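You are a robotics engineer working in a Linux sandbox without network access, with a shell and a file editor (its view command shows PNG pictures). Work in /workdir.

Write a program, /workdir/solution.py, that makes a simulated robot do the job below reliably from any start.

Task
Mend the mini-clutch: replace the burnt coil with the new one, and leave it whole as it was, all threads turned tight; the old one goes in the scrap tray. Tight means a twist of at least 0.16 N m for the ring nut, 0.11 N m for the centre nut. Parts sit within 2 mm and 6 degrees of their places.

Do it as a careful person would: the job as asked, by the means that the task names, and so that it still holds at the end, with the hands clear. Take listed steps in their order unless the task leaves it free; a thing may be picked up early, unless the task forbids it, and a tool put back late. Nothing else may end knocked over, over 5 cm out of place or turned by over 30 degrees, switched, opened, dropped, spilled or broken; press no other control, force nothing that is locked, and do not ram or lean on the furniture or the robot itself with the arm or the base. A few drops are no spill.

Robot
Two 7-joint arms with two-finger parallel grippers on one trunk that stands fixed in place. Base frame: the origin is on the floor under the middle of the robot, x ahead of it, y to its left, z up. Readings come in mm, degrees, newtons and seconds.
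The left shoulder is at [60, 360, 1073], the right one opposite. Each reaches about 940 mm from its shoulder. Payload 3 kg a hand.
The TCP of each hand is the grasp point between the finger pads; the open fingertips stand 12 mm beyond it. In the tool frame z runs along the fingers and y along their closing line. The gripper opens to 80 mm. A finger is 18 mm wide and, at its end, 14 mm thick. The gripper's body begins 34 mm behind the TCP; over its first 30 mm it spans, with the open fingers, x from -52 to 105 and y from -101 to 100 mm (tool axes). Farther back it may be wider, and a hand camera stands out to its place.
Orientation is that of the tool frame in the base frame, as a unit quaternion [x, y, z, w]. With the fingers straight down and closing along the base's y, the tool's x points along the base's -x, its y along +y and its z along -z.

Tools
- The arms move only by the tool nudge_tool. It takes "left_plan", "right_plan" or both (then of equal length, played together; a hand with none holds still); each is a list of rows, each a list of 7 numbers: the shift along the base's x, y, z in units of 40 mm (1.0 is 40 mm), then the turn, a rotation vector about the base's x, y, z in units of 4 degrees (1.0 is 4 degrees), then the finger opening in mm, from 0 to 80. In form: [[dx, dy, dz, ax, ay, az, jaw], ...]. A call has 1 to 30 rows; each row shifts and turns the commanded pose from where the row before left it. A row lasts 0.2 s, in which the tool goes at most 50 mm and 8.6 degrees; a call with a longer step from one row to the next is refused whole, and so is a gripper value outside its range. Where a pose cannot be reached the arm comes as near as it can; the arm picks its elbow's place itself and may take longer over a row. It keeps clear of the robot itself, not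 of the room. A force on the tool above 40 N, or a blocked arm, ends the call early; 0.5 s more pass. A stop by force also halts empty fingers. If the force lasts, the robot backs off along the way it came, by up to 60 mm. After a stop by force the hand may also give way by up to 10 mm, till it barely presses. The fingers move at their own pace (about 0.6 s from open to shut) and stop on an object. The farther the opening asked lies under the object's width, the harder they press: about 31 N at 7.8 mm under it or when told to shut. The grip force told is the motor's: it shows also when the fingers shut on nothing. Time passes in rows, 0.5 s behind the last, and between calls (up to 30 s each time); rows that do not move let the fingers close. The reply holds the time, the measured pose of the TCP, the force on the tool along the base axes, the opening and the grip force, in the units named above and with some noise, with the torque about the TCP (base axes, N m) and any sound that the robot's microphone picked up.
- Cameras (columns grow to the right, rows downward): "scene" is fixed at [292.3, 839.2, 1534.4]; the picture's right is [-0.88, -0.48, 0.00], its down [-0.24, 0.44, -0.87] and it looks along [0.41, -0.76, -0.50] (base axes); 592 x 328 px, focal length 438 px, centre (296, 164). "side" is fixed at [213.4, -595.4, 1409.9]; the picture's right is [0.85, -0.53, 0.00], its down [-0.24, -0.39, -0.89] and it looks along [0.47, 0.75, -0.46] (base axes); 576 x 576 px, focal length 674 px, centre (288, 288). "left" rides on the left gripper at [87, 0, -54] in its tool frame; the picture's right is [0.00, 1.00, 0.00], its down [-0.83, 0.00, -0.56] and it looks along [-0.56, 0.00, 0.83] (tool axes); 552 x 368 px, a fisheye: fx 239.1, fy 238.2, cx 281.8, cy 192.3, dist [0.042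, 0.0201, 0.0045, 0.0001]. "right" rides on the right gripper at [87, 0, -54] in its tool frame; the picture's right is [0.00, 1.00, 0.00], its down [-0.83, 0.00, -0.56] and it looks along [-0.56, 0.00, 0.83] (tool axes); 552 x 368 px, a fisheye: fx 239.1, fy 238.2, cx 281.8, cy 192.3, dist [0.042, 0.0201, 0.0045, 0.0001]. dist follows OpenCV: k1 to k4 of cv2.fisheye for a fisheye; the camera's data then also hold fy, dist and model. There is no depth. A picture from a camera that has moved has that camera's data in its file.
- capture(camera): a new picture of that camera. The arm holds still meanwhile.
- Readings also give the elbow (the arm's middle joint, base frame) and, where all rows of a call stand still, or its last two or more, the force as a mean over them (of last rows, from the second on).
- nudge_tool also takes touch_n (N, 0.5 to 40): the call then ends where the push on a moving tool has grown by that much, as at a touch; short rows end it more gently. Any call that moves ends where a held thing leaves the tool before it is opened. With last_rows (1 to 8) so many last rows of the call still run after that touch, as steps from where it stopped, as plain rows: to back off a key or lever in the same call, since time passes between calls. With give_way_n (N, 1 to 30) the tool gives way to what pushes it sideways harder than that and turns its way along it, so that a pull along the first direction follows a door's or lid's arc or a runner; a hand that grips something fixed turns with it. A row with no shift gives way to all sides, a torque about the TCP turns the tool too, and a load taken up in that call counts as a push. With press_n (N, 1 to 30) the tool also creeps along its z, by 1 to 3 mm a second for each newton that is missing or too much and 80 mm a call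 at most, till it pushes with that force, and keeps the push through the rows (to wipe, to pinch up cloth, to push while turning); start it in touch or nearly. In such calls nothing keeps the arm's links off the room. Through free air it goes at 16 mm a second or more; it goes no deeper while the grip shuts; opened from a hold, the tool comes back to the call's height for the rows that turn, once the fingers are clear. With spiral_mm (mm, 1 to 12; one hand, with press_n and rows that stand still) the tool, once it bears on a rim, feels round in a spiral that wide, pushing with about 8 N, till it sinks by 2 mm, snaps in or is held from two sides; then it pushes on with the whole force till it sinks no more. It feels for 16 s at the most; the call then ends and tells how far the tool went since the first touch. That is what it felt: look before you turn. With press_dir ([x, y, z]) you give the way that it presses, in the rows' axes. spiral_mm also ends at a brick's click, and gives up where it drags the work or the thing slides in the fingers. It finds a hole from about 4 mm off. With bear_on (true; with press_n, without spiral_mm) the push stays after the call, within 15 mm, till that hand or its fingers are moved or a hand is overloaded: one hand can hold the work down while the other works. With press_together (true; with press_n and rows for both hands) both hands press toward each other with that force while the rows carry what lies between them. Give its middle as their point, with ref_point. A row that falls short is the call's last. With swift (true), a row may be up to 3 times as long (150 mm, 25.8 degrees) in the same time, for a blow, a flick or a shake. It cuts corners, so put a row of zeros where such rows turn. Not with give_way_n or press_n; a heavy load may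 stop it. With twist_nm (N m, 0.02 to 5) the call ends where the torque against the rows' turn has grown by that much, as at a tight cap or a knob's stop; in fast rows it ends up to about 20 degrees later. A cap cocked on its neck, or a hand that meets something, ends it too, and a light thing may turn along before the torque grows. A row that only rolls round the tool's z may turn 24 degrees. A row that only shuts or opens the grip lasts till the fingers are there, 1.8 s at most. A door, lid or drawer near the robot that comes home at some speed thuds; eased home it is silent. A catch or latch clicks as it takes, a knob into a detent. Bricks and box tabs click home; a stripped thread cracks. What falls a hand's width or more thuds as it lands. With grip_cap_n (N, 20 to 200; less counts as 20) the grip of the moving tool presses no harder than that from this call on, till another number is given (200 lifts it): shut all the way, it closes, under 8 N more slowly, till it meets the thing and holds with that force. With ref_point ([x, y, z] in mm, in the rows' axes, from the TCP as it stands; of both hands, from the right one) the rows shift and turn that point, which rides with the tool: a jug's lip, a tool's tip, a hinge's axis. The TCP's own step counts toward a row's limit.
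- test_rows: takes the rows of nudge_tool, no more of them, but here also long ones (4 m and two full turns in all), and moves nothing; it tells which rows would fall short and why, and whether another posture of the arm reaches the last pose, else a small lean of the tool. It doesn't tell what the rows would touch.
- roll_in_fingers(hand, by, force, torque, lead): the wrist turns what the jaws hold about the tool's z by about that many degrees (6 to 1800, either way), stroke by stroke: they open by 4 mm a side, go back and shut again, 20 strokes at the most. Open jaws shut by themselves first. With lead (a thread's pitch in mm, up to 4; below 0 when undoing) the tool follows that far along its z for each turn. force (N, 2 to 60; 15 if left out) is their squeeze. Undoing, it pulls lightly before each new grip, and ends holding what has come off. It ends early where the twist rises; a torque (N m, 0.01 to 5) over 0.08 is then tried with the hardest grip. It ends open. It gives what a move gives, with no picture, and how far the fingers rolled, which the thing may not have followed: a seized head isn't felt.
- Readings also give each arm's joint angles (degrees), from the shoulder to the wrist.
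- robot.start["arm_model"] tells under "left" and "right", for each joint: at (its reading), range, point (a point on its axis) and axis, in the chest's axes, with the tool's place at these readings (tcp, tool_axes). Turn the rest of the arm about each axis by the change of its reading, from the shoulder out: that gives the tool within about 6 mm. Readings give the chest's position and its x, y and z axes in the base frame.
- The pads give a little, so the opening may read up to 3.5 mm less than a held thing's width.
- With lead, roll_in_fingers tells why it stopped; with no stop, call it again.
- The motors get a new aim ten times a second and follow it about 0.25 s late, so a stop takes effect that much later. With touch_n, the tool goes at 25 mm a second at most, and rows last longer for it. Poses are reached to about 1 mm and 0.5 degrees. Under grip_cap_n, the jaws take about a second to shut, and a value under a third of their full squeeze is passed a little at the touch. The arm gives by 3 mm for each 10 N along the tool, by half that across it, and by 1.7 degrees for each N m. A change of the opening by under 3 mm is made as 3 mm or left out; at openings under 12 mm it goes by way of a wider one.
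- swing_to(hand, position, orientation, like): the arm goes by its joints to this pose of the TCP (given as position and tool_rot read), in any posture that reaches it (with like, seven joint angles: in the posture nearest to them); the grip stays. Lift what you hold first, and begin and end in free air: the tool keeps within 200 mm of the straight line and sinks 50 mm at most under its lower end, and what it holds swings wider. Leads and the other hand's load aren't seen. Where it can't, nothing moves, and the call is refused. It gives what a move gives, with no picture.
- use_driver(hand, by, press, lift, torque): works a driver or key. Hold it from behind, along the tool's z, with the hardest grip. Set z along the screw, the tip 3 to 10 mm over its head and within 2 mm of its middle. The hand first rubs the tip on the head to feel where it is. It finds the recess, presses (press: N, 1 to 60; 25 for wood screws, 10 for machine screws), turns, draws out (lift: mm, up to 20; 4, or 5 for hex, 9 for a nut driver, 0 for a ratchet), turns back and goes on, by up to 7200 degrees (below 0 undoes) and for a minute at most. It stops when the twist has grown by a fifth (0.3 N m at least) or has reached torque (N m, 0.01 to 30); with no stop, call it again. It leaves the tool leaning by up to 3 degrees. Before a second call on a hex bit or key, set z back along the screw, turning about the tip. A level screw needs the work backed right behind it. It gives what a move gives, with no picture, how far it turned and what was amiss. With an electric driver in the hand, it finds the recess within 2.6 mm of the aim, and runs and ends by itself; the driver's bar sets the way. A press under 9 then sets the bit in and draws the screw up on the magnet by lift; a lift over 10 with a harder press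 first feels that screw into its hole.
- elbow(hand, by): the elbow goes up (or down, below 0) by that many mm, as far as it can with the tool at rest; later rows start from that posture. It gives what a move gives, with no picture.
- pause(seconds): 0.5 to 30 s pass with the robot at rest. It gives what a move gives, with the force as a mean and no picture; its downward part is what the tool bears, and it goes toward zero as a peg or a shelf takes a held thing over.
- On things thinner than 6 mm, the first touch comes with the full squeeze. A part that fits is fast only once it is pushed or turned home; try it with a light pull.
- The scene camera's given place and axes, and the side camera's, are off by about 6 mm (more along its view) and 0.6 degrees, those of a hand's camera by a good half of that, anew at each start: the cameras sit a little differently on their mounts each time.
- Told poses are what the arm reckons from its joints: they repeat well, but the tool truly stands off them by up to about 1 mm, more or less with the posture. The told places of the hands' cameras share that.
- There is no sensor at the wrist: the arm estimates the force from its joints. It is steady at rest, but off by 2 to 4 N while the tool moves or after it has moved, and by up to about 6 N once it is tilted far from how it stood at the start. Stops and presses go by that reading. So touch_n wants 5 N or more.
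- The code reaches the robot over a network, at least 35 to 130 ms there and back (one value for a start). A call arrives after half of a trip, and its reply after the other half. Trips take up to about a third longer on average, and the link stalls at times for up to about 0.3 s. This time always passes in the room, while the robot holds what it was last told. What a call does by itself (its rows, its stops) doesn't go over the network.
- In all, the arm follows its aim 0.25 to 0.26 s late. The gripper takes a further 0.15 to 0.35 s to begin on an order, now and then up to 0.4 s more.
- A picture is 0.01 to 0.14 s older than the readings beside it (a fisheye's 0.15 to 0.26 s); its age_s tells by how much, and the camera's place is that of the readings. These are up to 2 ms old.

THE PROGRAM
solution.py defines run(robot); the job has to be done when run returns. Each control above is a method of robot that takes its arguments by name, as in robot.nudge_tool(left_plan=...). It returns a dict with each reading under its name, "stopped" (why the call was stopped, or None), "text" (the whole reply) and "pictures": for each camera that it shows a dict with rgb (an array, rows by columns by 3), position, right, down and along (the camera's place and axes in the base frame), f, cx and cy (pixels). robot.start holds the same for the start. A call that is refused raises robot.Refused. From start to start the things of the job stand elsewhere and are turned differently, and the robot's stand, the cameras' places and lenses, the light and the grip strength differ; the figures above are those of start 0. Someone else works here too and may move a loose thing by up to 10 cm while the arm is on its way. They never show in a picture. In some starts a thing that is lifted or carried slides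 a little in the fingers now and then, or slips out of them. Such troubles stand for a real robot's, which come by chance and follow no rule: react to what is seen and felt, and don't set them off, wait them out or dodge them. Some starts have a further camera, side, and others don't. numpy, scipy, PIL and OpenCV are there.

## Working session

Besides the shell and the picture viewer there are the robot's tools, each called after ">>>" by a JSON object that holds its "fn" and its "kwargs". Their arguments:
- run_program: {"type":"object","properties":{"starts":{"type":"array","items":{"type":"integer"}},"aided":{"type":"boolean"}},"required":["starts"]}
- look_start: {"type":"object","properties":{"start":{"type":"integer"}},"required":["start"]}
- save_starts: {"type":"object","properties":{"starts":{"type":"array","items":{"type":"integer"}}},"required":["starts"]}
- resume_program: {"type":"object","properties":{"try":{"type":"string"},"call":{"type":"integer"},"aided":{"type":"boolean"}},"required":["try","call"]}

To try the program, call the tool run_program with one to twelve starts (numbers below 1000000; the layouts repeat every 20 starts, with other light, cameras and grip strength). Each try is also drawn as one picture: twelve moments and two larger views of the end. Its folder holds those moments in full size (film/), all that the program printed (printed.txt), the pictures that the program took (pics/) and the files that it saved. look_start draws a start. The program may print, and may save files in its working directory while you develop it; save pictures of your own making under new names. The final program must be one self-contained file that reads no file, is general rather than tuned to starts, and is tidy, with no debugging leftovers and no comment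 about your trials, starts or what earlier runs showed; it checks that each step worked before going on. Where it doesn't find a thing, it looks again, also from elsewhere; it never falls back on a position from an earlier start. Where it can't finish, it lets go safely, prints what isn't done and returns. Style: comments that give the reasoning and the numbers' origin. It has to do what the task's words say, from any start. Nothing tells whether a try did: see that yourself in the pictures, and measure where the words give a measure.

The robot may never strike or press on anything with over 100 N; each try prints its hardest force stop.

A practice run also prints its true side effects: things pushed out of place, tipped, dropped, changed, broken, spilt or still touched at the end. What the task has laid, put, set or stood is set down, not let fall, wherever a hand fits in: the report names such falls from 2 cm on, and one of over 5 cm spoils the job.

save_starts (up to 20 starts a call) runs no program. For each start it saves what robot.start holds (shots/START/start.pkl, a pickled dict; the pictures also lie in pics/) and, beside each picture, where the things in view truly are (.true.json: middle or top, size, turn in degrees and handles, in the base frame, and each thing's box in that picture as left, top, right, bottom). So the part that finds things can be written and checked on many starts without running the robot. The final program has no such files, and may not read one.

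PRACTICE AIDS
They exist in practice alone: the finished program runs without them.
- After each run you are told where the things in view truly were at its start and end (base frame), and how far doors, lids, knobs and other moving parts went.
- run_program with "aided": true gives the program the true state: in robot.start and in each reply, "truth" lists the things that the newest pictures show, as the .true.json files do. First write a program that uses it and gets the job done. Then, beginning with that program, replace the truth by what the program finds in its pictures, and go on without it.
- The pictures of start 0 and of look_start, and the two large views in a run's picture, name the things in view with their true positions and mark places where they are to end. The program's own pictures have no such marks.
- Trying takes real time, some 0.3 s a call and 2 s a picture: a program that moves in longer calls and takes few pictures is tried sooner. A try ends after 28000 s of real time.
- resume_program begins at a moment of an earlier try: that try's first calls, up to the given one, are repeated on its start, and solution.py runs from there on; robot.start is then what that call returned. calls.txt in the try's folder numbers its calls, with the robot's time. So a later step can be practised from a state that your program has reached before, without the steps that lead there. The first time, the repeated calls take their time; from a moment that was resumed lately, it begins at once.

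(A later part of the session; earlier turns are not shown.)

```bash
cd /workdir && cat src/b_view.py src/c_calib.py src/d_parts.py
```

```text
# ---------------------------------------------------------------- the cameras

def chroma(rgb):
    """Red and blue against green, as logarithms: these hardly change in a shadow."""
    level = np.log(rgb.astype(np.float32) + 6)
    return np.stack([level[..., 0] - level[..., 1], level[..., 2] - level[..., 1]], -1)


def grid(middle, half, step, z):
    """Points of a level square, indexed [along x, along y]."""
    line = np.arange(-half, half + step / 2, step)
    x, y = np.meshgrid(middle[0] + line, middle[1] + line, indexing="ij")
    return np.stack([x, y, np.full_like(x, z)], -1)


def at_height(xy, z):
    return np.concatenate([xy, np.full_like(xy[..., :1], z)], -1)


class View:
    """A picture of a hand camera. mount is that camera's error: shift and turn, in its own axes."""

    def __init__(self, picture, mount):
        self.rgb = picture["rgb"].astype(np.float32)
        self.focal = np.array([picture["f"], picture["fy"]], float)
        self.middle = np.array([picture["cx"], picture["cy"]], float)
        self.bend = [*picture["dist"][::-1], 1.0]
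        self.told_eye = np.array(picture["position"], float)
        self.told_axes = np.array([picture["right"], picture["down"], picture["along"]], float).T
        self.remount(mount)

    def remount(self, mount):
        self.eye = self.told_eye + self.told_axes @ mount[:3]
        self.axes = self.told_axes @ Rotation.from_rotvec(mount[3:6], degrees=True).as_matrix()

    def project(self, points):
        local = (points - self.eye) @ self.axes
        off = np.hypot(local[..., :1], local[..., 1:2]) + 1e-9
        angle = np.arctan2(off, local[..., 2:])
        return self.middle + self.focal * local[..., :2] / off * angle * np.polyval(self.bend, angle ** 2)

    def ray(self, pixels):
        flat = (pixels - self.middle) / self.focal
        angle = bent = np.linalg.norm(flat, axis=-1, keepdims=True) + 1e-9
        for _ in range(12):
            angle = bent / np.polyval(self.bend, angle ** 2)
        return np.concatenate([flat / bent * np.sin(angle), np.cos(angle)], -1) @ self.axes.T

    def on_plane(self, pixels, z):
        ray = self.ray(pixels)
        return self.eye + ray * (z - self.eye[2]) / ray[..., 2:]

    def sample(self, image, points):
        """The image's values where these points appear; 0 outside the picture."""
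        pixels = self.project(points).astype(np.float32)
        values = cv2.remap(image, pixels.reshape(-1, pixels.shape[-2], 2), None, cv2.INTER_LINEAR)
        return values.reshape(pixels.shape[:-1] + image.shape[2:])

    def wood(self):
        """The table's colour in this picture: the median of all that is bright and yellowish."""
        tint = chroma(self.rgb)
        woodlike = (abs(tint[..., 0] - 0.25) < 0.2) & (abs(tint[..., 1] + 0.5) < 0.38) & (self.rgb[..., 1] > 50)
        return np.median(self.rgb[woodlike], axis=0) if woodlike.any() else np.ones(3)

    def paint(self):
        """Masks of the paints, judged against the wood so that light and colour cast drop out.

        Against wood, steel and black read (-0.2, 0.33), the cap (0.8, 0.3), blue paint (-1, 0.8) and the tray
        (0.5, -0.3), brass (-0.1, -0.05); the limits lie halfway. Black and steel share one mask, since glare turns black white."""
        rgb = cv2.GaussianBlur(self.rgb, (0, 0), 0.6)
        red, blue = np.moveaxis(chroma(rgb) - chroma(self.wood), -1, 0)
        light = rgb[..., 1] / self.wood[1]
        wood = (np.hypot(red, blue) < 0.22) & (light > 0.45)
        orange = (red > 0.27) & (blue < 0)
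        grey = (np.hypot(red + 0.2, blue - 0.35) < 0.3) & ~wood
        masks = {"wood": wood, "orange": orange, "ground": wood | orange, "thing": ~(wood | orange),
                 "grey": grey, "white": grey & (light > 0.65), "warm": blue < 0.2,
                 "brass": (red + 0.6 * blue < -0.05) & (blue < 0.3),
                 "red": (red > 0.5) & (blue > 0), "blue": (red < 0) & (blue > 0.55)}
        return {name: mask.astype(np.float32) for name, mask in masks.items()}


def grain(view, points):
    """The table's grain at these points (1 mm apart), and where bare wood shows."""
    rgb = view.sample(view.rgb, points)
    usual = np.median(rgb.reshape(-1, 3), axis=0)
    wood = (np.linalg.norm(chroma(rgb) - chroma(usual), axis=-1) < 0.3) & (rgb[..., 1] > 0.55 * usual[1])
    wood = cv2.erode(wood.astype(np.uint8), np.ones((13, 13), np.uint8)) > 0
    level = np.log(rgb.sum(-1) + 30)
    # Lines of the grain are 2 to 6 mm wide; gloss and shadows are much wider, noise is finer.
    return cv2.GaussianBlur(level, (0, 0), 1.0) - cv2.GaussianBlur(level, (0, 0), 3.5), wood


def match_grain(views, spot, table, reach):
    """Patches of grain seen in two views: (view, pixel, other view, pixel, weight matrix)."""
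    points, half = grid(spot, 120, 1.0, table), 24
    maps = [grain(view, points) for view in views]
    middles = range(half + reach, len(points) - half - reach, 30)
    found = []
    for (a, (map_a, wood_a)), (b, (map_b, wood_b)) in itertools.combinations(zip(views, maps), 2):
        for i, j in itertools.product(middles, middles):
            patch = np.s_[i - half:i + half + 1, j - half:j + half + 1]
            if not (wood_a[patch].all() and wood_b[patch].all()):
                continue
            wide = half + reach
            score = cv2.matchTemplate(map_b[i - wide:i + wide + 1, j - wide:j + wide + 1], map_a[patch],
                                      cv2.TM_CCOEFF_NORMED)
            u, v = np.unravel_index(score.argmax(), score.shape)
            if score[u, v] < 0.6 or not (0 < u < 2 * reach and 0 < v < 2 * reach):
                continue
            s = score[u - 1:u + 2, v - 1:v + 2].astype(float)
            mixed = (s[2, 2] + s[0, 0] - s[0, 2] - s[2, 0]) / 4
            sharp = -np.array([[s[2, 1] + s[0, 1] - 2 * s[1, 1], mixed], [mixed, s[1, 2] + s[1, 0] - 2 * s[1, 1]]])
            if np.linalg.eigvalsh(sharp)[0] < 0.004:
                continue
            shift = [u - reach, v - reach] + np.linalg.solve(sharp, [s[2, 1] - s[0, 1], s[1, 2] - s[1, 0]]) / 2
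            # Straight grain says nothing along its own run: weigh by the peak's sharpness.
            found.append((views.index(a), a.project(points[i, j]), views.index(b),
                          b.project(points[i, j] + [*shift, 0]), np.linalg.cholesky(sharp / np.trace(sharp)).T))
    return found


def calibrate(views, spot, table):
    """The mount error and table height at which all views show the grain in the same place."""
    unknown = np.array([0.0] * 6 + [table])
    for reach in (16, 5, 3):
        found = match_grain(views, spot, unknown[6], reach)
        if len(found) < 20:
            return None
        first, first_pixels, second, second_pixels, weights = map(np.array, zip(*found))

        def misfit(guess):
            apart = np.zeros((len(found), 3))
            for k, view in enumerate(views):
                view.remount(guess)
                apart[first == k] += view.on_plane(first_pixels[first == k], guess[6])
                apart[second == k] -= view.on_plane(second_pixels[second == k], guess[6])
            # The stated spread of the mount (3 mm, 0.35 degrees) steadies what the views leave open.
            return np.concatenate([np.einsum("nij,nj->ni", weights, apart[:, :2]).ravel(),
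                                   0.3 * guess[:6] / [3, 3, 3, 0.35, 0.35, 0.35]])

        unknown = least_squares(misfit, unknown, loss="soft_l1", f_scale=0.3).x
    return unknown if np.median(np.abs(misfit(unknown))) < 0.5 else None


# ---------------------------------------------------------------- the parts, and finding them

@dataclass(frozen=True)
class Part:
    """Sizes are read off the parts, in calibrated pictures and with the jaws."""
    name: str
    seat: float         # underside above the table when fitted
    height: float
    radius: float
    width: float        # what the jaws read when they hold it
    grip: float         # TCP above its underside then: the tips stay 2 to 3 mm off whatever lies below
    colours: tuple      # rings (radius, height, paint) by which it is recognised
    edges: tuple        # circles (radius, height, half that shows: 1 near, -1 far, 0 both)
    park: tuple = ()    # where it is best put aside, from the shaft: first off goes farthest, so none passes over another
    rest: float = 0     # underside above the table there
    yaw: float = 0      # of the hand there: near the one it has on the shaft
    touch: float = 0    # opening at which the fingertips land on its top
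    pitch: float = 0    # of its thread, which has six turns
    squeeze: float = HARDEST
    lean: float = 0     # the coils sit so deep that the shaft has to pass beside the gripper's body


CAP = Part("dust cap", 187, 18, 12.5, 24.2, 14.5, park=(-135, 300), touch=4,
           colours=((6, 17, "red"), (8, 2, "red"), (25, 9, "ground")),
           edges=((12.5, 0.25, 1), (12.2, 15, -1)))
NUT = Part("centre nut", 186, 10, 8.5, 12.5, 16, park=(-140, 230), yaw=60, pitch=1.25, squeeze=30,
           colours=((4.5, 9, "grey"), (16, 5, "ground")),
           edges=((3.75, 8.8, 0), (7.7, 1, 1), (6.7, 10, -1)))
PLATE = Part("clutch plate", 160, 26, 44, 57.8, 24, park=(-42, 308), touch=42,
             colours=((18, 26, "grey"), (38, 3, "grey"), (56, 10, "ground")),
             edges=((44, 2, 1), (29, 22, -1)))
SHIM = Part("gap shim", 180, 2, 17.5, 34, 10.3, rest=16, touch=14, squeeze=20,   # it is put aside on a peg
            colours=((11, 1.5, "brass"), (2, 5, "grey"), (32, -12, "ground")),
            edges=((17.5, 1, 0), (17.75, -15.5, 1)))
FALLEN = replace(SHIM, rest=0, grip=TIP - 1,   # the shim flat on the table: the tips have to bear on the wood
                 colours=((11, 2, "brass"), (2, 0, "wood"), (25, 0, "wood")),
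                 edges=((17.5, 2, 0), (5.7, 1, 0)))
RING = Part("ring nut", 168, 9, 21, 41, 14.8, park=(-88, 165), yaw=60, touch=33, pitch=1.5,
            colours=((17.5, 5, "thing"), (7, 4, "ground"), (29, 4, "ground")),
            edges=((20.6, 0.5, 1), (20.6, 8.7, -1), (14.4, 8, 1), (14.4, 0.25, -1)))
PULLEY = Part("pulley", 135, 33, 48, 50.8, 38, park=(10, 195), touch=36,
              colours=((21, 32, "thing"), (42, 24, "thing"), (62, 12, "ground")),
              edges=((15.25, 31.75, 0), (17.6, 31.75, 0), (21.25, 31.6, 0)))
BURNT = Part("burnt coil", 130, 24, 36.5, 72.5, 20.2, park=(-100, -400), yaw=200, lean=32,
             colours=((31.5, 24, "thing"), (21, 12, "thing"), (47, 12, "ground")),
             edges=((36.5, 24, 0),))
COIL = Part("new coil", 130, 24, 36.5, 72.5, 20.2, park=(40, -220), yaw=200, touch=54, lean=32,
            colours=((31.5, 24, "thing"), (20, 14, "warm"), (47, 12, "ground")),
            edges=((27.5, 24, 0), (35, 24, 0), (15.25, 16, 0)))
PEG = Part("shim's peg", 0, 21, 18, 18.9, 18.5,
           colours=((14, 3, "blue"), (30, 4, "ground")),
           edges=((17.75, 0.5, 1), (9, 16, 0)))
STACK = (CAP, NUT, PLATE, SHIM, RING, PULLEY)   # from the top down
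NOSE = ((13.75, 178, 0), (36.25, 153.25, 0))    # circles round the shaft once the pulley is off
CAP_MIDDLE = 193                                # middle of the red patch that the fitted cap makes
# The compressor as upright cylinders (x, y, radius, height): body, plug bracket, two ears, two ports.
BODY = ((0, 0, 50, 205), (-58, 0, 22, 152), (0, 64, 19, 90), (0, -64, 19, 90), (55, 25, 14, 45), (55, -25, 14, 45))


def fit_edges(view, edges, xy, z):
    """Where, within 6 mm of xy, these circles lie best on the picture's edges, and how strong those are."""
    toward = math.degrees(math.atan2(*(view.eye[:2] - xy)[::-1]))
    outward = np.array([heading(toward + angle) for angle in range(0, 360, 6)])
    shown = [outward[outward @ outward[0] * half >= -0.01] for _, _, half in edges]
    rim = np.concatenate([at_height(radius * out, z + height) for out, (radius, height, _) in zip(shown, edges)])
    pixel = at_height(np.concatenate(shown), 0) * np.linalg.norm(view.eye - [*xy, z]) / view.focal[0]
    for reach, step in ((6, 0.75), (1, 0.1)):
        places = grid(xy, reach, step, 0).reshape(-1, 1, 3)
        change = view.sample(view.rgb, places + rim + pixel) - view.sample(view.rgb, places + rim - pixel)
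        strength = np.sqrt(np.linalg.norm(change, axis=-1) / view.wood[1]).mean(-1)   # the root tames glints
        xy = places[strength.argmax(), 0, :2]
    return xy, strength.max()


def find_part(view, part, around, reach, z, taken=()):
    """Axis of the part, lying at height z within reach of a place and outside the taken discs (x, y, radius)."""
    step, likeness = 2.0, 1.0
    for radius, height, paint in part.colours:
        rim = math.ceil(radius / step) + 1
        cells = np.arange(-rim, rim + 1) * step
        ring = np.clip(1 - abs(np.hypot(cells[:, None], cells) - radius) / step, 0, 1)
        flat = view.sample(view.paint[paint], grid(around, reach + rim * step, step, z + height))
        likeness = likeness * cv2.filter2D(flat, -1, ring / ring.sum())[rim:-rim, rim:-rim]
    likeness = cv2.GaussianBlur(likeness, (0, 0), 1.0)
    places = grid(around, reach, step, z)[..., :2]
    # The mere border of anything large scores about 0.25, with edges of about 0.3; parts have 0.55 and more.
    likely = (likeness == maximum_filter(likeness, 9)) & (likeness > 0.35)
    for x, y, radius in taken:
        likely &= np.linalg.norm(places - [x, y], axis=-1) > radius
    best, most = None, 0.0
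    for fit, place in sorted(zip(likeness[likely], places[likely]), key=lambda pair: -pair[0])[:8]:
        xy, strength = fit_edges(view, part.edges, place, z)
        if strength > 0.45 and fit * strength > most:
            best, most = xy, fit * strength
    return best
```

```bash
cd /workdir && cat src/e_scene.py
```

```text
def blobs(mask, least):
    """Outlines of the patches of a mask that cover at least so many pixels."""
    outlines, _ = cv2.findContours(mask.astype(np.uint8), cv2.RETR_EXTERNAL, cv2.CHAIN_APPROX_NONE)
    return [outline[:, 0].astype(np.float32) for outline in outlines if cv2.contourArea(outline) >= least]


def find_cap(views):
    """Middle of the fitted dust cap, from two views: a red spot of its size above the blue base plate."""
    spots = [[(view, view.ray((blob.min(0) + blob.max(0)) / 2), math.sqrt(cv2.contourArea(blob)) / view.focal[0])
              for blob in blobs(view.paint["red"], 20)] for view in views]
    best, most = None, 0.1
    for first, second in itertools.combinations(spots, 2):
        for (a, ray_a, size_a), (b, ray_b, size_b) in itertools.product(first, second):
            if ray_a @ ray_b > math.cos(math.radians(15)):
                continue
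            far_a, far_b = np.linalg.lstsq(np.stack([ray_a, -ray_b], 1), b.eye - a.eye, rcond=None)[0]
            ends = np.array([a.eye + far_a * ray_a, b.eye + far_b * ray_b])
            # The mounts' errors let the rays miss each other by about a centimetre.
            if np.linalg.norm(ends[0] - ends[1]) > 20 or not all(17 < s < 30 for s in (far_a * size_a, far_b * size_b)):
                continue
            middle = ends.mean(0)
            base = grid(middle, 80, 8, middle[2] - CAP_MIDDLE + 6)
            blue = min(view.sample(view.paint["blue"], base).mean() for view in (a, b))
            if blue > most:
                best, most = middle, blue
    return best


def base_heading(views, axis, table):
    """How the compressor is turned: the direction in which the outline of its base plate lines up."""
    rims = []
    for view in views:
        beside_wood = cv2.dilate(view.paint["wood"], np.ones((7, 7), np.uint8))
        outline = np.concatenate(blobs(view.paint["blue"], 50) or [np.zeros((1, 2))])
        rim = view.on_plane(outline[beside_wood[tuple(outline.astype(int).T[::-1])] > 0], table + 4)[:, :2] - axis
        rims.append(rim[np.linalg.norm(rim, axis=1) < 120])

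    def lined_up(angle):
        across = [rim @ heading(angle + side) for rim in rims for side in (0, 90)]
        return sum(np.exp(-(offsets[:, None] - offsets) ** 2 / 2).sum() for offsets in across)

    rough = max(range(-44, 45, 2), key=lined_up)
    return max(rough + np.arange(-2, 2, 0.2), key=lined_up)


def find_tray(view, table):
    """Middle of the orange tray, if the whole of its rim (135 by 170 mm, 30 high) is in the picture."""
    for blob in blobs(view.paint["orange"], 500):
        middle, sides, _ = cv2.minAreaRect(view.on_plane(blob, table + 30)[:, :2].astype(np.float32))
        if np.abs(np.sort(sides) - [135, 170]).max() < 16:
            return np.array(middle)
    return None


def plug_heading(view, xy, z):
    """Direction from the new coil's axis to its white plug, whose top is 14 mm square, 59.5 out and 18.5 up."""
    def share(image, angles, sideways):
        points = [[xy + turned((out, side), angle) for out in (55, 58, 61, 64) for side in sideways] for angle in angles]
        return view.sample(image, at_height(np.array(points), z + 18.5)).mean(1)

    fit = share(view.paint["white"], range(360), (-5, 0, 5)) - share(view.paint["white"], range(360), (-17, 17))
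    if fit.max() < 0.45:
        return None
    angles, blue = fit.argmax() + np.arange(-10, 10, 0.2), view.rgb[..., 2].copy()
    return angles[(share(blue, angles, (-6, 6)) - share(blue, angles, (-8, 8))).argmax()]


def springs(view, xy, z):
    """The pattern of the clutch plate's three leaf springs, one column a degree, from the half facing the camera."""
    out = np.array([heading(angle) for angle in range(360)])
    flange = at_height(xy + np.arange(32, 42, 0.6)[:, None, None] * out, z + 5)
    level = np.log(view.sample(view.rgb, flange).sum(-1) + 60)
    fine = gaussian_filter1d(level, 1, mode="wrap") - gaussian_filter1d(level, 4, mode="wrap")
    return (fine * (out @ (view.eye[:2] - xy) > 0)).reshape(-1, 3, 120).sum(1)


def turn_between(before, after):
    """By how many degrees the plate has turned between two such patterns."""
    return max(range(-60, 60), key=lambda turn: (np.roll(before, turn, axis=1) * after).sum())


def gaps(points, things):
    """How far each point is beside, and how far above, each of the cylinders (x, y, radius, height) near by."""
    things = things[np.linalg.norm(things[:, :2] - points[:, :2].mean(0), axis=1) < 250]
    return np.linalg.norm(points[:, None, :2] - things[:, :2], axis=-1) - things[:, 2], points[:, None, 2] - things[:, 3]


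class Bench:
    """A map of the table in 5 mm cells: what has been seen bare, and what is the low tray."""

    def __init__(self, middle, table):
        self.cells = grid(middle, 600, 5, table)
        self.bare = np.zeros(self.cells.shape[:2], bool)
        self.tray = self.bare.copy()

    def add(self, view):
        for known, paint in ((self.bare, "wood"), (self.tray, "orange")):
            seen = (view.sample(view.paint[paint], self.cells) > 0.5).astype(np.uint8)
            known |= cv2.morphologyEx(seen, cv2.MORPH_OPEN, np.ones((5, 5), np.uint8)) > 0

    def strike_out(self, view, xy, radius):
        """Forget the cells round xy that this view does not show bare. Returns True if there were some."""
        covered = ((np.linalg.norm(self.cells[..., :2] - xy, axis=-1) < radius)
                   & (view.sample(view.paint["wood"], self.cells) < 0.1))
        if covered.sum() > 3:
            self.bare &= ~covered
        return covered.sum() > 3

    def free_place(self, wish, radius, margin, taken):
        """The place nearest to the wish with that much bare wood round it, giving up margin where it must."""
        places = self.cells[..., :2]
        room = 5 * cv2.distanceTransform(self.bare.astype(np.uint8), cv2.DIST_L2, 5)
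        for x, y, size in taken:
            room = np.minimum(room, np.linalg.norm(places - [x, y], axis=-1) - size)
        cost = np.linalg.norm(places - wish, axis=-1) + 10 * np.maximum(radius + margin - room, 0)
        best = np.unravel_index(cost.argmin(), cost.shape)
        if room[best] < radius:
            raise Trouble("there is no room on the table")
        return places[best]

    def clutter(self):
        """All else on the table as cylinders (x, y, radius, height), rising inward like the leaflet's stand."""
        stretches = blobs(self.bare | self.tray, 0)   # the largest is the table; the floor can look like wood
        outline = cv2.convexHull(max(stretches, key=cv2.contourArea).astype(np.int32))
        table = cv2.fillConvexPoly(np.zeros(self.bare.shape, np.uint8), outline, 1)
        covered = (cv2.erode(table, np.ones((5, 5), np.uint8)) > 0) & ~self.bare
        covered[::2] = covered[:, ::2] = False
        depth = 5 * cv2.distanceTransform((~(self.bare | self.tray)).astype(np.uint8), cv2.DIST_L2, 5)[covered]
        return np.column_stack([self.cells[covered][:, :2], np.full(len(depth), 8), np.minimum(30 + 1.5 * depth, 250)])
```

```bash
cd /workdir && cat src/f_job.py
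```

```text
# ---------------------------------------------------------------- the job

# Offsets (along the jaws' faces, across them, turn) tried when a part does not go on. The jaws centre a part
# across their faces, so the first is the likelier error. A step is 1.1 mm, within the tightest fit of +-0.7.
SHIFTS = sorted(((1.1 * along, 1.1 * across, 0) for along in range(-3, 4) for across in range(-2, 3)),
                key=lambda shift: math.hypot(shift[0], 1.7 * shift[1]))[:21]
TURNS = [(0, 0, turn) for turn in (1.5, -1.5, 3, -3, 4.5, -4.5, 6, -6)]


class Job:
    def __init__(self, robot):
        self.robot = robot
        self.left, self.right = Hand(robot, "left"), Hand(robot, "right")
        self.axis = self.table = self.turn = None   # the shaft, the table's height, the compressor's yaw
        self.bench = self.peg = self.tray = self.springs = None
        self.lying = {}    # part on the table or the peg -> its axis
        self.facing = {}   # part -> how far it is turned from its fitted state
        self.raised = {}   # part on the shaft -> how far it stands above its seat
        self.bias = {}     # part -> what the camera gets wrong about it from near by, in the hand's axes

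    def steps(self):
        def carrying(hand, part, put):
            return functools.partial(self.carry, hand, part, put)

        return [("find the compressor", self.survey),
                ("calibrate the cameras", self.calibrate),
                ("measure the compressor", self.measure),
                ("find the shim's peg", self.find_peg),
                *((f"take off the {part.name}", functools.partial(self.take_off, part)) for part in STACK),
                ("clear the left hand", functools.partial(self.stand_aside, self.left)),
                ("find the scrap tray", self.find_tray),
                ("find the new coil", self.find_coil),
                ("put the burnt coil in the scrap tray", carrying(self.right, BURNT, self.scrap)),
                ("fit the new coil", carrying(self.right, COIL, self.fit)),
                ("clear the right hand", functools.partial(self.stand_aside, self.right)),
                *((f"fit the {part.name}", carrying(self.left, part, self.fit)) for part in STACK[::-1]),
                ("clear the left hand", functools.partial(self.stand_aside, self.left))]

    # ---- moving about

    def travel(self, hand, xy, yaw, lean=0.0):
        """Queue a move to above xy: first up, then across."""
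        height = self.table + TRAVEL
        return hand.to(z=max(hand.aim[2], height)).to(xy, max(hand.aim[2], height), yaw, lean).to(z=height)

    def ferry(self, hand, xy, yaw):
        """Queue a move of the held part to above xy, no higher than need be, so that a fall would be short."""
        part, things = hand.held, self.things(hand.held)
        rim = np.array([[*(part.radius * heading(angle)), -part.grip] for angle in range(0, 360, 30)])
        goal = xy - hand.ahead * heading(yaw)
        stops = np.linspace([*hand.aim[:2], hand.aim[3]], [*goal, yaw], 2 + int(np.linalg.norm(goal - hand.aim[:2]) / 35))
        heights = []
        for *place, turn in stops:
            points = np.concatenate([attitude(turn, part.lean).apply(hand_points(part.width)), rim])
            beside, above = gaps(points + [*place, 0], things)
            # 50 mm pass over any loose thing; 35 mm to the side cover one leg of the way, and a coil's plug.
            heights.append(max(part.grip + 50, 10 - above[beside < 35].min(initial=0)))
        heights = np.minimum(np.maximum.accumulate(heights), np.maximum.accumulate(heights[::-1])[::-1])   # no dips
        for (*place, turn), height in zip(stops[1:], np.maximum(heights[:-1], heights[1:])):
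            if abs(self.table + height - hand.aim[2]) > 1:
                hand.to(z=self.table + height)
            hand.to(place, yaw=turn)
        return hand

    def stand_aside(self, hand):
        self.travel(hand, self.axis + [-160, 360 * hand.sign], hand.aim[3], hand.aim[4]).by(30).go()

    def look_around(self, hand, middle, yaw, lean, find):
        """Look from above the middle, then from places round it, until find(view) gives something."""
        for shift in ((0, 0), (0, 90 * hand.sign), (-70, 0), (0, -90 * hand.sign), (50, 0)):
            view = self.travel(hand, middle + shift, yaw, lean).look()
            if not hand.held:
                self.bench.add(view)
            found = find(view)
            if found is not None:
                return found
        return None

    def taken(self, but):
        """Discs (x, y, radius) of the known things on the table, but for one part."""
        things = {PEG: self.peg, **self.lying} if but is not SHIM and self.peg is not None else self.lying
        return [(*xy, part.radius) for part, xy in things.items() if part is not but]

    def things(self, but):
        """All that stands on the table, but for one part, as upright cylinders (x, y, radius, height)."""
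        clutter = self.bench.clutter()
        for xy, radius in ((self.axis, 120), (self.lying.get(but, self.axis), but.radius + 25)):
            clutter = clutter[np.linalg.norm(clutter[:, :2] - xy, axis=1) > radius]
        return np.array([*clutter, *((*(self.axis + turned(body, self.turn)), *body[2:]) for body in BODY),
                         *((*place, 33) for place in self.taken(but))])

    def best_yaw(self, part):
        """The yaw at which to pick the part from the table, and the room that this leaves the hand."""
        tcp, things = [*self.lying[part], part.rest + part.grip], self.things(part)

        def room(yaw):
            return np.maximum(*gaps(attitude(yaw, part.lean).apply(hand_points(part.width + 14)) + tcp, things)).min(initial=50)

        if part.lean:
            # The plug has to stay between the fingers, and the right arm reaches far only at yaws of 180 to 230.
            plug = self.turn + 180 + self.facing[part]
            costs = {plug + off: 0.05 * abs(off - 30) + max(abs(plug + off - 205) - 25, 0) for off in range(-10, 56, 5)}
        else:
            costs = {yaw: 0.02 * abs(yaw - part.yaw) for yaw in range(-120, 76, 15)}
        yaw = max(costs, key=lambda yaw: min(room(yaw), 15) - costs[yaw])
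        return yaw, room(yaw)

    # ---- getting to know the scene

    def survey(self):
        """Find the compressor to a centimetre, and the bare wood round it."""
        views = [View(self.robot.start["pictures"][hand.side], hand.mount) for hand in (self.left, self.right)]
        for ahead, aside in ((480, 330), (600, 160), (None, None)):
            cap = find_cap(views)
            if cap is not None:
                break
            if ahead is None:
                raise Trouble("the compressor is not in sight")
            views += [hand.to([ahead, aside * hand.sign], 1330, 0, 0).look() for hand in (self.left, self.right)]
        self.axis, self.table = cap[:2], cap[2] - CAP_MIDDLE
        self.bench = Bench(self.axis, self.table)
        for view in views:
            self.bench.add(view)

    def calibrate(self):
        """Show each camera one patch of table from six sides. Turns part its shift from the table's, leans its height."""
        overviews = []
        for hand, wish in ((self.left, (-70, 250)), (self.right, (-100, -440))):
            for shift in (0, 50 * hand.sign):
                spot = self.bench.free_place(self.axis + wish + [0, shift], 80, 35, [(*self.axis, 100)])
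                self.travel(hand, spot, 0)
                views = [hand.to(spot, self.table + up, yaw * hand.sign, lean).wait().look() for yaw, lean, up in
                         ((75, 0, 130), (0, 0, 80), (0, -20, 140), (-90, 0, 130), (-180, 0, 80), (-180, 30, 100))]
                tries = (calibrate(views, spot, self.table + off) for off in (0, 8, -8))
                found = next((result for result in tries if result is not None), None)
                if found is not None:
                    break
            else:
                raise Trouble(f"the {hand.side} camera does not make out the table's grain")
            hand.mount = found[:6]
            if hand is self.left:
                self.table = found[6]
            overviews.append(self.travel(hand, spot, hand.aim[3]).by(60).look())
        self.stand_aside(self.right)
        self.bench = Bench(self.axis, self.table)
        for view in overviews:
            self.bench.add(view)

    def measure(self):
        """The shaft's place and height by touch; the compressor's and the clutch plate's turn by sight."""
        hand, views = self.left, []
        for yaw in (-90, 0, -180, 80):
            views.append(self.travel(hand, self.axis, yaw).look())
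            self.bench.add(views[-1])
            cap = find_cap(views)
            if cap is not None:
                break
        if cap is None or abs(cap[2] - CAP_MIDDLE - self.table) > 8:
            raise Trouble("the dust cap is not where it seemed to be")
        self.axis = hand.axis = cap[:2]
        self.turn = base_heading(views, self.axis, self.table)
        error = self.top_of(hand, PLATE)
        if abs(error) > 5:
            raise Trouble("the clutch plate is not at its height")
        self.table += error
        self.axis = hand.axis = self.centre_on(CAP, self.axis, self.table + CAP.seat, (-90, 0))
        self.springs = springs(views[1], self.axis, self.table + PLATE.seat)

    def centre_on(self, thing, xy, z, yaws):
        """Grip a fixed round thing from two sides; the arm gives way, and so shows its middle to 0.3 mm."""
        hand, xy = self.left, xy.copy()
        for yaw in yaws:
            hand.to(z=z + thing.height + TIP + 8, jaw=thing.width + 16).to(xy, yaw=yaw).go()
            if hand.feel_down(xy, z + thing.grip, 7):
                raise Trouble(f"the fingers do not go round the {thing.name}")
            for _ in range(3):
                hand.sync().to(xy, z + thing.grip).shut(30)
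                width, drawn = hand.width, (hand.pos[:2] - xy) @ heading(yaw + 90)
                hand.wait(jaw=thing.width + 16).go()
                if abs(width - thing.width) > 2.2:
                    raise Trouble(f"the jaws read {width} mm on the {thing.name}")
                xy += drawn * heading(yaw + 90)
                if abs(drawn) < 0.6:
                    break
        return xy

    def top_of(self, hand, part, force=8):
        """Press the fingertips on a part on the shaft. Returns how much higher it stands than it should."""
        xy = hand.axis + self.reach_round(part, hand.aim[3])
        z = self.table + part.seat + part.height + tip_depth(part.lean)
        hand.to(z=max(hand.aim[2], z + 14), step=15).to(xy, lean=part.lean).wait(jaw=part.touch).to(z=z + 10, step=15).go()
        hand.feel_down(xy, z - 6, 6, step=2)
        return hand.press(force) - z

    def find_peg(self):
        peg = self.look_around(self.left, self.axis + [-90, 60], 0, 0, lambda view: find_part(
            view, PEG, self.axis, 250, self.table, [(*self.axis, 110)]))
        if peg is None:
            raise Trouble("the peg is not in sight")
        # These two yaws keep the long side of the gripper away from the compressor.
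        side = (math.degrees(math.atan2(*(self.axis - peg)[::-1])) + 90) % 180 - 90
        self.travel(self.left, peg, side - 45)
        self.peg = self.centre_on(PEG, peg, self.table, (side - 45, side + 45))

    def find_tray(self):
        seen = self.bench.cells[self.bench.tray][:, :2]
        near = np.median(seen, axis=0) if len(seen) else self.axis + [0, -250]
        self.tray = self.look_around(self.right, near, BURNT.yaw, BURNT.lean, lambda view: find_tray(view, self.table))
        if self.tray is None:
            raise Trouble("the scrap tray is not in sight")

    def find_coil(self):
        """Find the new coil, and the shaft as the right arm and its camera see it."""
        hand, yaw = self.right, self.turn + 210
        if not self.search(hand, COIL, self.axis + [20, -200], 240):
            raise Trouble("the new coil is not in sight")
        self.travel(hand, self.axis + self.reach_round(BURNT, yaw), yaw, BURNT.lean).to(z=self.table + 235)
        hand.axis, strength = fit_edges(hand.look(), NOSE, self.axis, self.table)
        if strength < 0.45 or np.linalg.norm(hand.axis - self.axis) > 3:
            hand.axis = self.axis

    # ---- picking

    def carry(self, hand, part, put):
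        """Pick the part from wherever it is and put it; after a miss or a slip, start again from there."""
        for _ in range(6):
            try:
                if hand.held is None:
                    lying = [form for form in self.lying if form.name == part.name]
                    if lying:
                        self.pick_from_table(hand, *lying)
                    else:
                        self.pick_from_shaft(hand, part)
                return put(hand, part)
            except Missed as miss:
                print(f"{miss}; trying again")
                if isinstance(miss, Dropped):
                    self.trace(hand, part)
        raise Trouble(f"six tries with the {part.name} have failed")

    def trace(self, hand, part):
        """Find a part that slipped: on the table near by, or else back on the shaft."""
        lost = hand.pos[:2]
        hand.wait(3).wait(jaw=part.width + 14).go()
        self.facing[part] = hand.yaw - hand.home_yaw
        if not self.search(hand, part, lost, 160) and np.linalg.norm(lost - self.axis) > 30:
            raise Trouble(f"the {part.name} is lost")

    def search(self, hand, part, around, reach):
        """Look for the part from above and note where it lies. Returns True if it was found."""
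        forms = (SHIM, FALLEN) if part.name == SHIM.name else (part,)
        self.lying = {other: xy for other, xy in self.lying.items() if other not in forms}

        def find(view):
            for form in forms:
                xy = find_part(view, form, around, reach, self.table + form.rest, [(*self.axis, 75), *self.taken(form)])
                if xy is not None and self.note(view, form, xy):
                    return xy
            return None

        return self.look_around(hand, around, part.yaw, part.lean, find) is not None

    def note(self, view, part, xy):
        """Note where a part lies and, if that shows, how it is turned. Returns False if the plug is hidden."""
        if part is PLATE:
            self.facing[part] = turn_between(self.springs, springs(view, xy, self.table))
        if part is COIL:
            plug = plug_heading(view, xy, self.table)
            if plug is None:
                return False
            self.facing[part] = plug - 180 - self.turn
        self.lying[part] = xy
        return True

    def reach_round(self, part, yaw):
        """From a part's axis to the TCP: leaning fingers take it with their ends."""
        return TIP * math.sin(math.radians(part.lean)) * heading(yaw)

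    def look_closely(self, hand, part, xy, yaw):
        """Hover 30 mm over the part. Returns the view and where it shows the part, or None."""
        hand.to(xy + self.reach_round(part, yaw), self.table + part.rest + part.height + TIP + 30, yaw, part.lean)
        view = hand.look()
        return view, find_part(view, part, xy, 24, self.table + part.rest)

    def pick_from_table(self, hand, part):
        xy, (yaw, room) = self.lying[part], self.best_yaw(part)
        self.travel(hand, xy + self.reach_round(part, yaw), yaw, part.lean).wait(jaw=part.width + 14).go()
        if room < 10 and hand.feel_down(hand.aim[:2], self.table + part.rest + part.height + TIP + 30, 8, step=5):
            raise Missed(f"something is in the way above the {part.name}")
        bias = self.bias.get(part, np.median(list(self.bias.values()), axis=0) if self.bias else (0, 0))
        bias = turned(bias, yaw) * (hand is self.left)
        for corrected in range(5):   # look, correct the aim, and look again till the two agree
            xy = self.lying[part]
            view, seen = self.look_closely(hand, part, xy, yaw)
            if seen is None or not self.note(view, part, seen - bias):
                if not self.search(hand, part, xy, 150):
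                    raise Trouble(f"the {part.name} is not in sight")
                raise Missed(f"the {part.name} has been moved")
            if corrected and np.linalg.norm(self.lying[part] - xy) < 1.2:
                break
        else:
            raise Missed(f"the looks at the {part.name} do not agree")
        self.grasp(hand, part, self.lying[part], self.table + part.rest, yaw)
        hand.home_yaw = yaw - self.facing.get(part, 0)
        del self.lying[part]
        hand.by(12, step=6).by(38, step=20).go()

    def pick_from_shaft(self, hand, part):
        yaw = self.turn + 210 if part.lean else 0
        self.travel(hand, hand.axis + self.reach_round(part, yaw), yaw, part.lean)
        if part is SHIM:   # it can hang askew on the spline's edge, where a grip would flip it: lay it flat first
            self.raised[part] = max(self.top_of(hand, part), 0)
        z = self.table + part.seat + self.raised.get(part, 0)
        self.grasp(hand, part, hand.axis, z, yaw)
        hand.home_yaw = yaw
        if part.pitch:
            self.unscrew(part, z + part.grip)
        if part is CAP:
            hand.by(GIVE * 30, step=2).go()   # slowly: the cap holds on with up to 25 N
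        hand.to(z=self.table + SHAFT + 10 + part.grip, step=8).go()

    def grasp(self, hand, part, xy, z, yaw):
        """Grip the part whose underside is centred at xy, z."""
        aim = xy + self.reach_round(part, yaw)
        hand.wait(jaw=part.width + 14).settle(aim, z + part.height + TIP + 5, yaw, part.lean)
        if hand.feel_down(aim, z + part.grip, 7):
            raise Missed(f"the fingers do not go round the {part.name}")
        self.clasp(hand, part, aim, z + part.grip, part.squeeze)
        hand.held, hand.ahead = part, (xy - hand.pos[:2]) @ heading(yaw)

    def clasp(self, hand, part, xy, z, squeeze):
        """Shut on the part and return the TCP's height. Jaws that read too wide have caught what lies below it."""
        for up in (0, 1.2, 2.4):
            hand.sync().to(xy, z + up).shut(squeeze)
            width = hand.width
            if abs(width - part.width) < 2.2:
                return z + up
            hand.wait(jaw=part.width + 14).go()
            if width < part.width:
                break
        raise Missed(f"the jaws read {width} mm on the {part.name}")

    # ---- the threads

    def regrip(self, nut, z, yaw, squeeze):
        hand = self.left
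        hand.wait(jaw=nut.width + 11).to(yaw=yaw, turn=23.5).go()
        return self.clasp(hand, nut, hand.axis, z, squeeze)

    def unscrew(self, nut, z):
        """Undo stroke by stroke, following the pitch, until the nut comes along with a pull of 3 mm."""
        hand, rise = self.left, nut.pitch * (UNDONE - DONE_UP) / 360
        hand.held = None
        for stroke in range(12):
            z = self.regrip(nut, z, DONE_UP, nut.squeeze if stroke else HARDEST) + rise
            before = hand.pos[2]
            hand.to(z=z, yaw=UNDONE).by(3).wait().go()
            self.raised[nut] = min(z - self.table - nut.seat - nut.grip, 6 * nut.pitch)
            if hand.pos[2] - before > rise + 1.5:
                hand.held, hand.ahead = nut, (hand.axis - hand.pos[:2]) @ heading(UNDONE)
                return
            hand.by(-3)
        self.raised[nut] = 0
        hand.wait(jaw=nut.width + 14).go()
        raise Missed(f"the {nut.name} does not come off")

    def screw_on(self, nut, z):
        """Run the nut down its six turns (seven strokes and a bit), then go on in small steps until it is tight."""
        hand, sink = self.left, nut.pitch * (UNDONE - DONE_UP) / 360
        floor, idle = self.table + nut.seat + nut.grip, []
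        hand.sync().by(-1.5)   # a light push lets the thread catch
        for stroke in range(11):
            if stroke:
                z = self.regrip(nut, z, UNDONE, nut.squeeze)
            self.raised[nut] = z - floor
            if stroke < 7:
                hand.by(-sink, yaw=DONE_UP).wait().go()
                idle.append(hand.twist)   # the estimate's offset: the nut still runs free
            elif self.tighten(nut, np.median(idle)):
                return
            z = max(z - sink, floor)
        hand.wait(jaw=nut.width + 14).go()
        raise Missed(f"the {nut.name} does not get tight")

    def tighten(self, nut, idle):
        """One stroke in steps of 10 degrees. Returns True as soon as the nut is tight."""
        hand, widths, twists = self.left, [self.left.width], []
        for yaw in range(UNDONE - 10, DONE_UP - 1, -10):
            hand.to(yaw=yaw).go()
            widths.append(hand.width)
            twists.append(hand.twist - idle)
            # The hexagon pushes the jaws apart only at twice the 0.11 N m asked: 25 N on a flat 7 mm long, and friction.
            if nut is NUT and hand.width > min(widths) + 0.9:
                return True
            # The ring nut is nearly round, so go by the twist; single readings scatter by 0.1 N m, hence six.
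            if nut is RING and len(twists) >= 6 and np.mean(twists[-6:]) > 0.21:
                return True
        return False

    # ---- placing

    def lower(self, hand, part, xy, z, yaw, start, shifts, slack):
        """Bring the held part down to stand at xy, z, from a height start of its underside.

        Where it sticks, it is lifted and tried at the next shift. It may stop early by slack, having slid in the jaws."""
        grip, waiting, turns = hand.held.grip, list(shifts), list(TURNS)
        along, across, turn = waiting.pop(0)
        push = 5 if part.width < 45 else 9   # the heavy parts upset the force estimate more
        while True:
            aim = xy + turned((along - hand.ahead, across), yaw + turn)
            hand.settle(aim, start + grip, yaw + turn, part.lean)
            hand.feel_down(aim, z + grip - (2.5 if part is SHIM else 6), push, step=2 if push < 9 else 3)
            above = hand.pos[2] - grip - z
            if above < slack:
                return
            start = z + above + 2
            hand.sync().to(z=start + grip + 3, step=3).go()
            if part is COIL and above < 30 and turns:   # on the nose already, with its plug on a pin of the bracket
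                turn = turns.pop(0)[2]
            elif waiting:
                along, across, _ = waiting.pop(0)
            else:
                raise Missed(f"the {part.name} does not go down")

    def release(self, hand, part):
        hand.held = None
        hand.sync().wait(jaw=part.width + 14).go()

    def set_down(self, hand, part, xy, z):
        """Stand the part at xy, z and let go. Returns where its axis then is."""
        yaw = part.yaw
        self.ferry(hand, xy, yaw).to(z=z + part.grip + 50)
        if part is SHIM:
            self.lower(hand, part, xy, z, yaw, z + 8, SHIFTS, 2.5)
        else:   # by feel from above the height of anything that may have been put there
            self.lower(hand, part, xy, z, yaw, z + 38, SHIFTS[:1], 6.5)
        self.lying[part] = hand.pos[:2] + hand.ahead * heading(yaw)
        self.facing[part] = yaw - hand.home_yaw
        self.release(hand, part)
        hand.to(z=z + part.height + TIP + 30, step=20)
        return self.lying[part]

    def place_for(self, part):
        if part is SHIM:
            return self.peg
        # 120 mm round the shaft keeps the gripper (102 to each side) off the compressor's ears.
        return self.bench.free_place(self.axis + part.park, part.radius + 10, 20, [(*self.axis, 120), *self.taken(part)])

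    def take_off(self, part):
        """See that a place is free for the part, then bring it there."""
        for _ in range(0 if part is SHIM else 4):
            xy = self.place_for(part)
            if not self.bench.strike_out(self.travel(self.left, xy + [42, 0], 0).look(), xy, part.radius + 10):
                break
        self.carry(self.left, part, self.park)

    def park(self, hand, part):
        """Put the part aside, the shim on its peg, and learn what the camera makes of it there."""
        xy = self.set_down(hand, part, self.place_for(part), self.table + part.rest)
        _, seen = self.look_closely(hand, part, xy, part.yaw)
        if seen is not None and np.linalg.norm(seen - xy) < 4:
            self.bias[part] = turned(seen - xy, -part.yaw)
        elif not self.search(hand, part, xy, 150):
            raise Trouble(f"the {part.name} is not where it was put")

    def scrap(self, hand, part):
        """Stand the burnt coil in the tray, with its plug toward the robot, and see that it is in."""
        try:
            xy = self.set_down(hand, part, self.tray + 19 * heading(20), self.table + 4)
        except Missed:
            if hand.held:   # it stood on something: the tray may have been moved
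                self.find_tray()
            raise
        self.find_tray()
        if np.linalg.norm(self.tray - xy) > 40:
            raise Missed("the burnt coil is not in the tray")

    def fit(self, hand, part):
        """Put the part on the shaft as it was, make it fast and feel that it is home."""
        yaw = UNDONE if part.pitch else hand.home_yaw
        if hand is self.left and yaw > UNDONE:
            yaw -= 120
        stand = 6 * part.pitch + (0.5 if part.pitch else 1.3 if part is CAP else 0)   # before it is made fast
        z = self.table + part.seat + stand
        self.ferry(hand, hand.axis, yaw)
        # A part slides in the jaws by up to 2.6 mm at a time; the shim would be gone by then.
        self.lower(hand, part, hand.axis, z, yaw, self.table + SHAFT + 6, SHIFTS, 2.5 if part is SHIM else 5.5)
        self.raised[part] = stand
        if part.pitch:
            hand.held = None
            self.screw_on(part, z + part.grip)
        self.release(hand, part)
        if part.touch:
            self.raised[part] = self.top_of(hand, part, 30 if part is CAP else 8)   # the cap snaps on at 25 N at most
            if abs(self.raised[part]) > 1.5:
                raise Missed(f"the {part.name} stands {self.raised[part]:.1f} mm off its seat")

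    def let_go(self, hand):
        """Put down what is held, in a free place or else right below; then open and rise."""
        hand.rows = []
        hand.sync(turn=True)
        with contextlib.suppress(Trouble, self.robot.Refused):
            if hand.held:
                self.carry(hand, SHIM if hand.held is FALLEN else hand.held, self.park)
        with contextlib.suppress(Trouble, self.robot.Refused):
            if hand.held:
                hand.feel_down(hand.pos[:2], self.table, 9, step=5)
            hand.held = None
            hand.sync(turn=True).wait(jaw=max(hand.jaw, hand.width + 14))
            hand.to(z=hand.aim[2] if self.table is None else max(hand.aim[2], self.table + TRAVEL)).go()


def run(robot):
    job = Job(robot)
    steps = job.steps()
    for done, (_, step) in enumerate(steps):
        try:
            step()
        except (Trouble, robot.Refused) as trouble:
            print(f"Stopped: {trouble}.")
            job.let_go(job.left)
            job.let_go(job.right)
            print("Not done:", "; ".join(name for name, _ in steps[done:]) + ".")
            return
    print("The clutch is whole again with the new coil, and the burnt one is in the tray.")
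```

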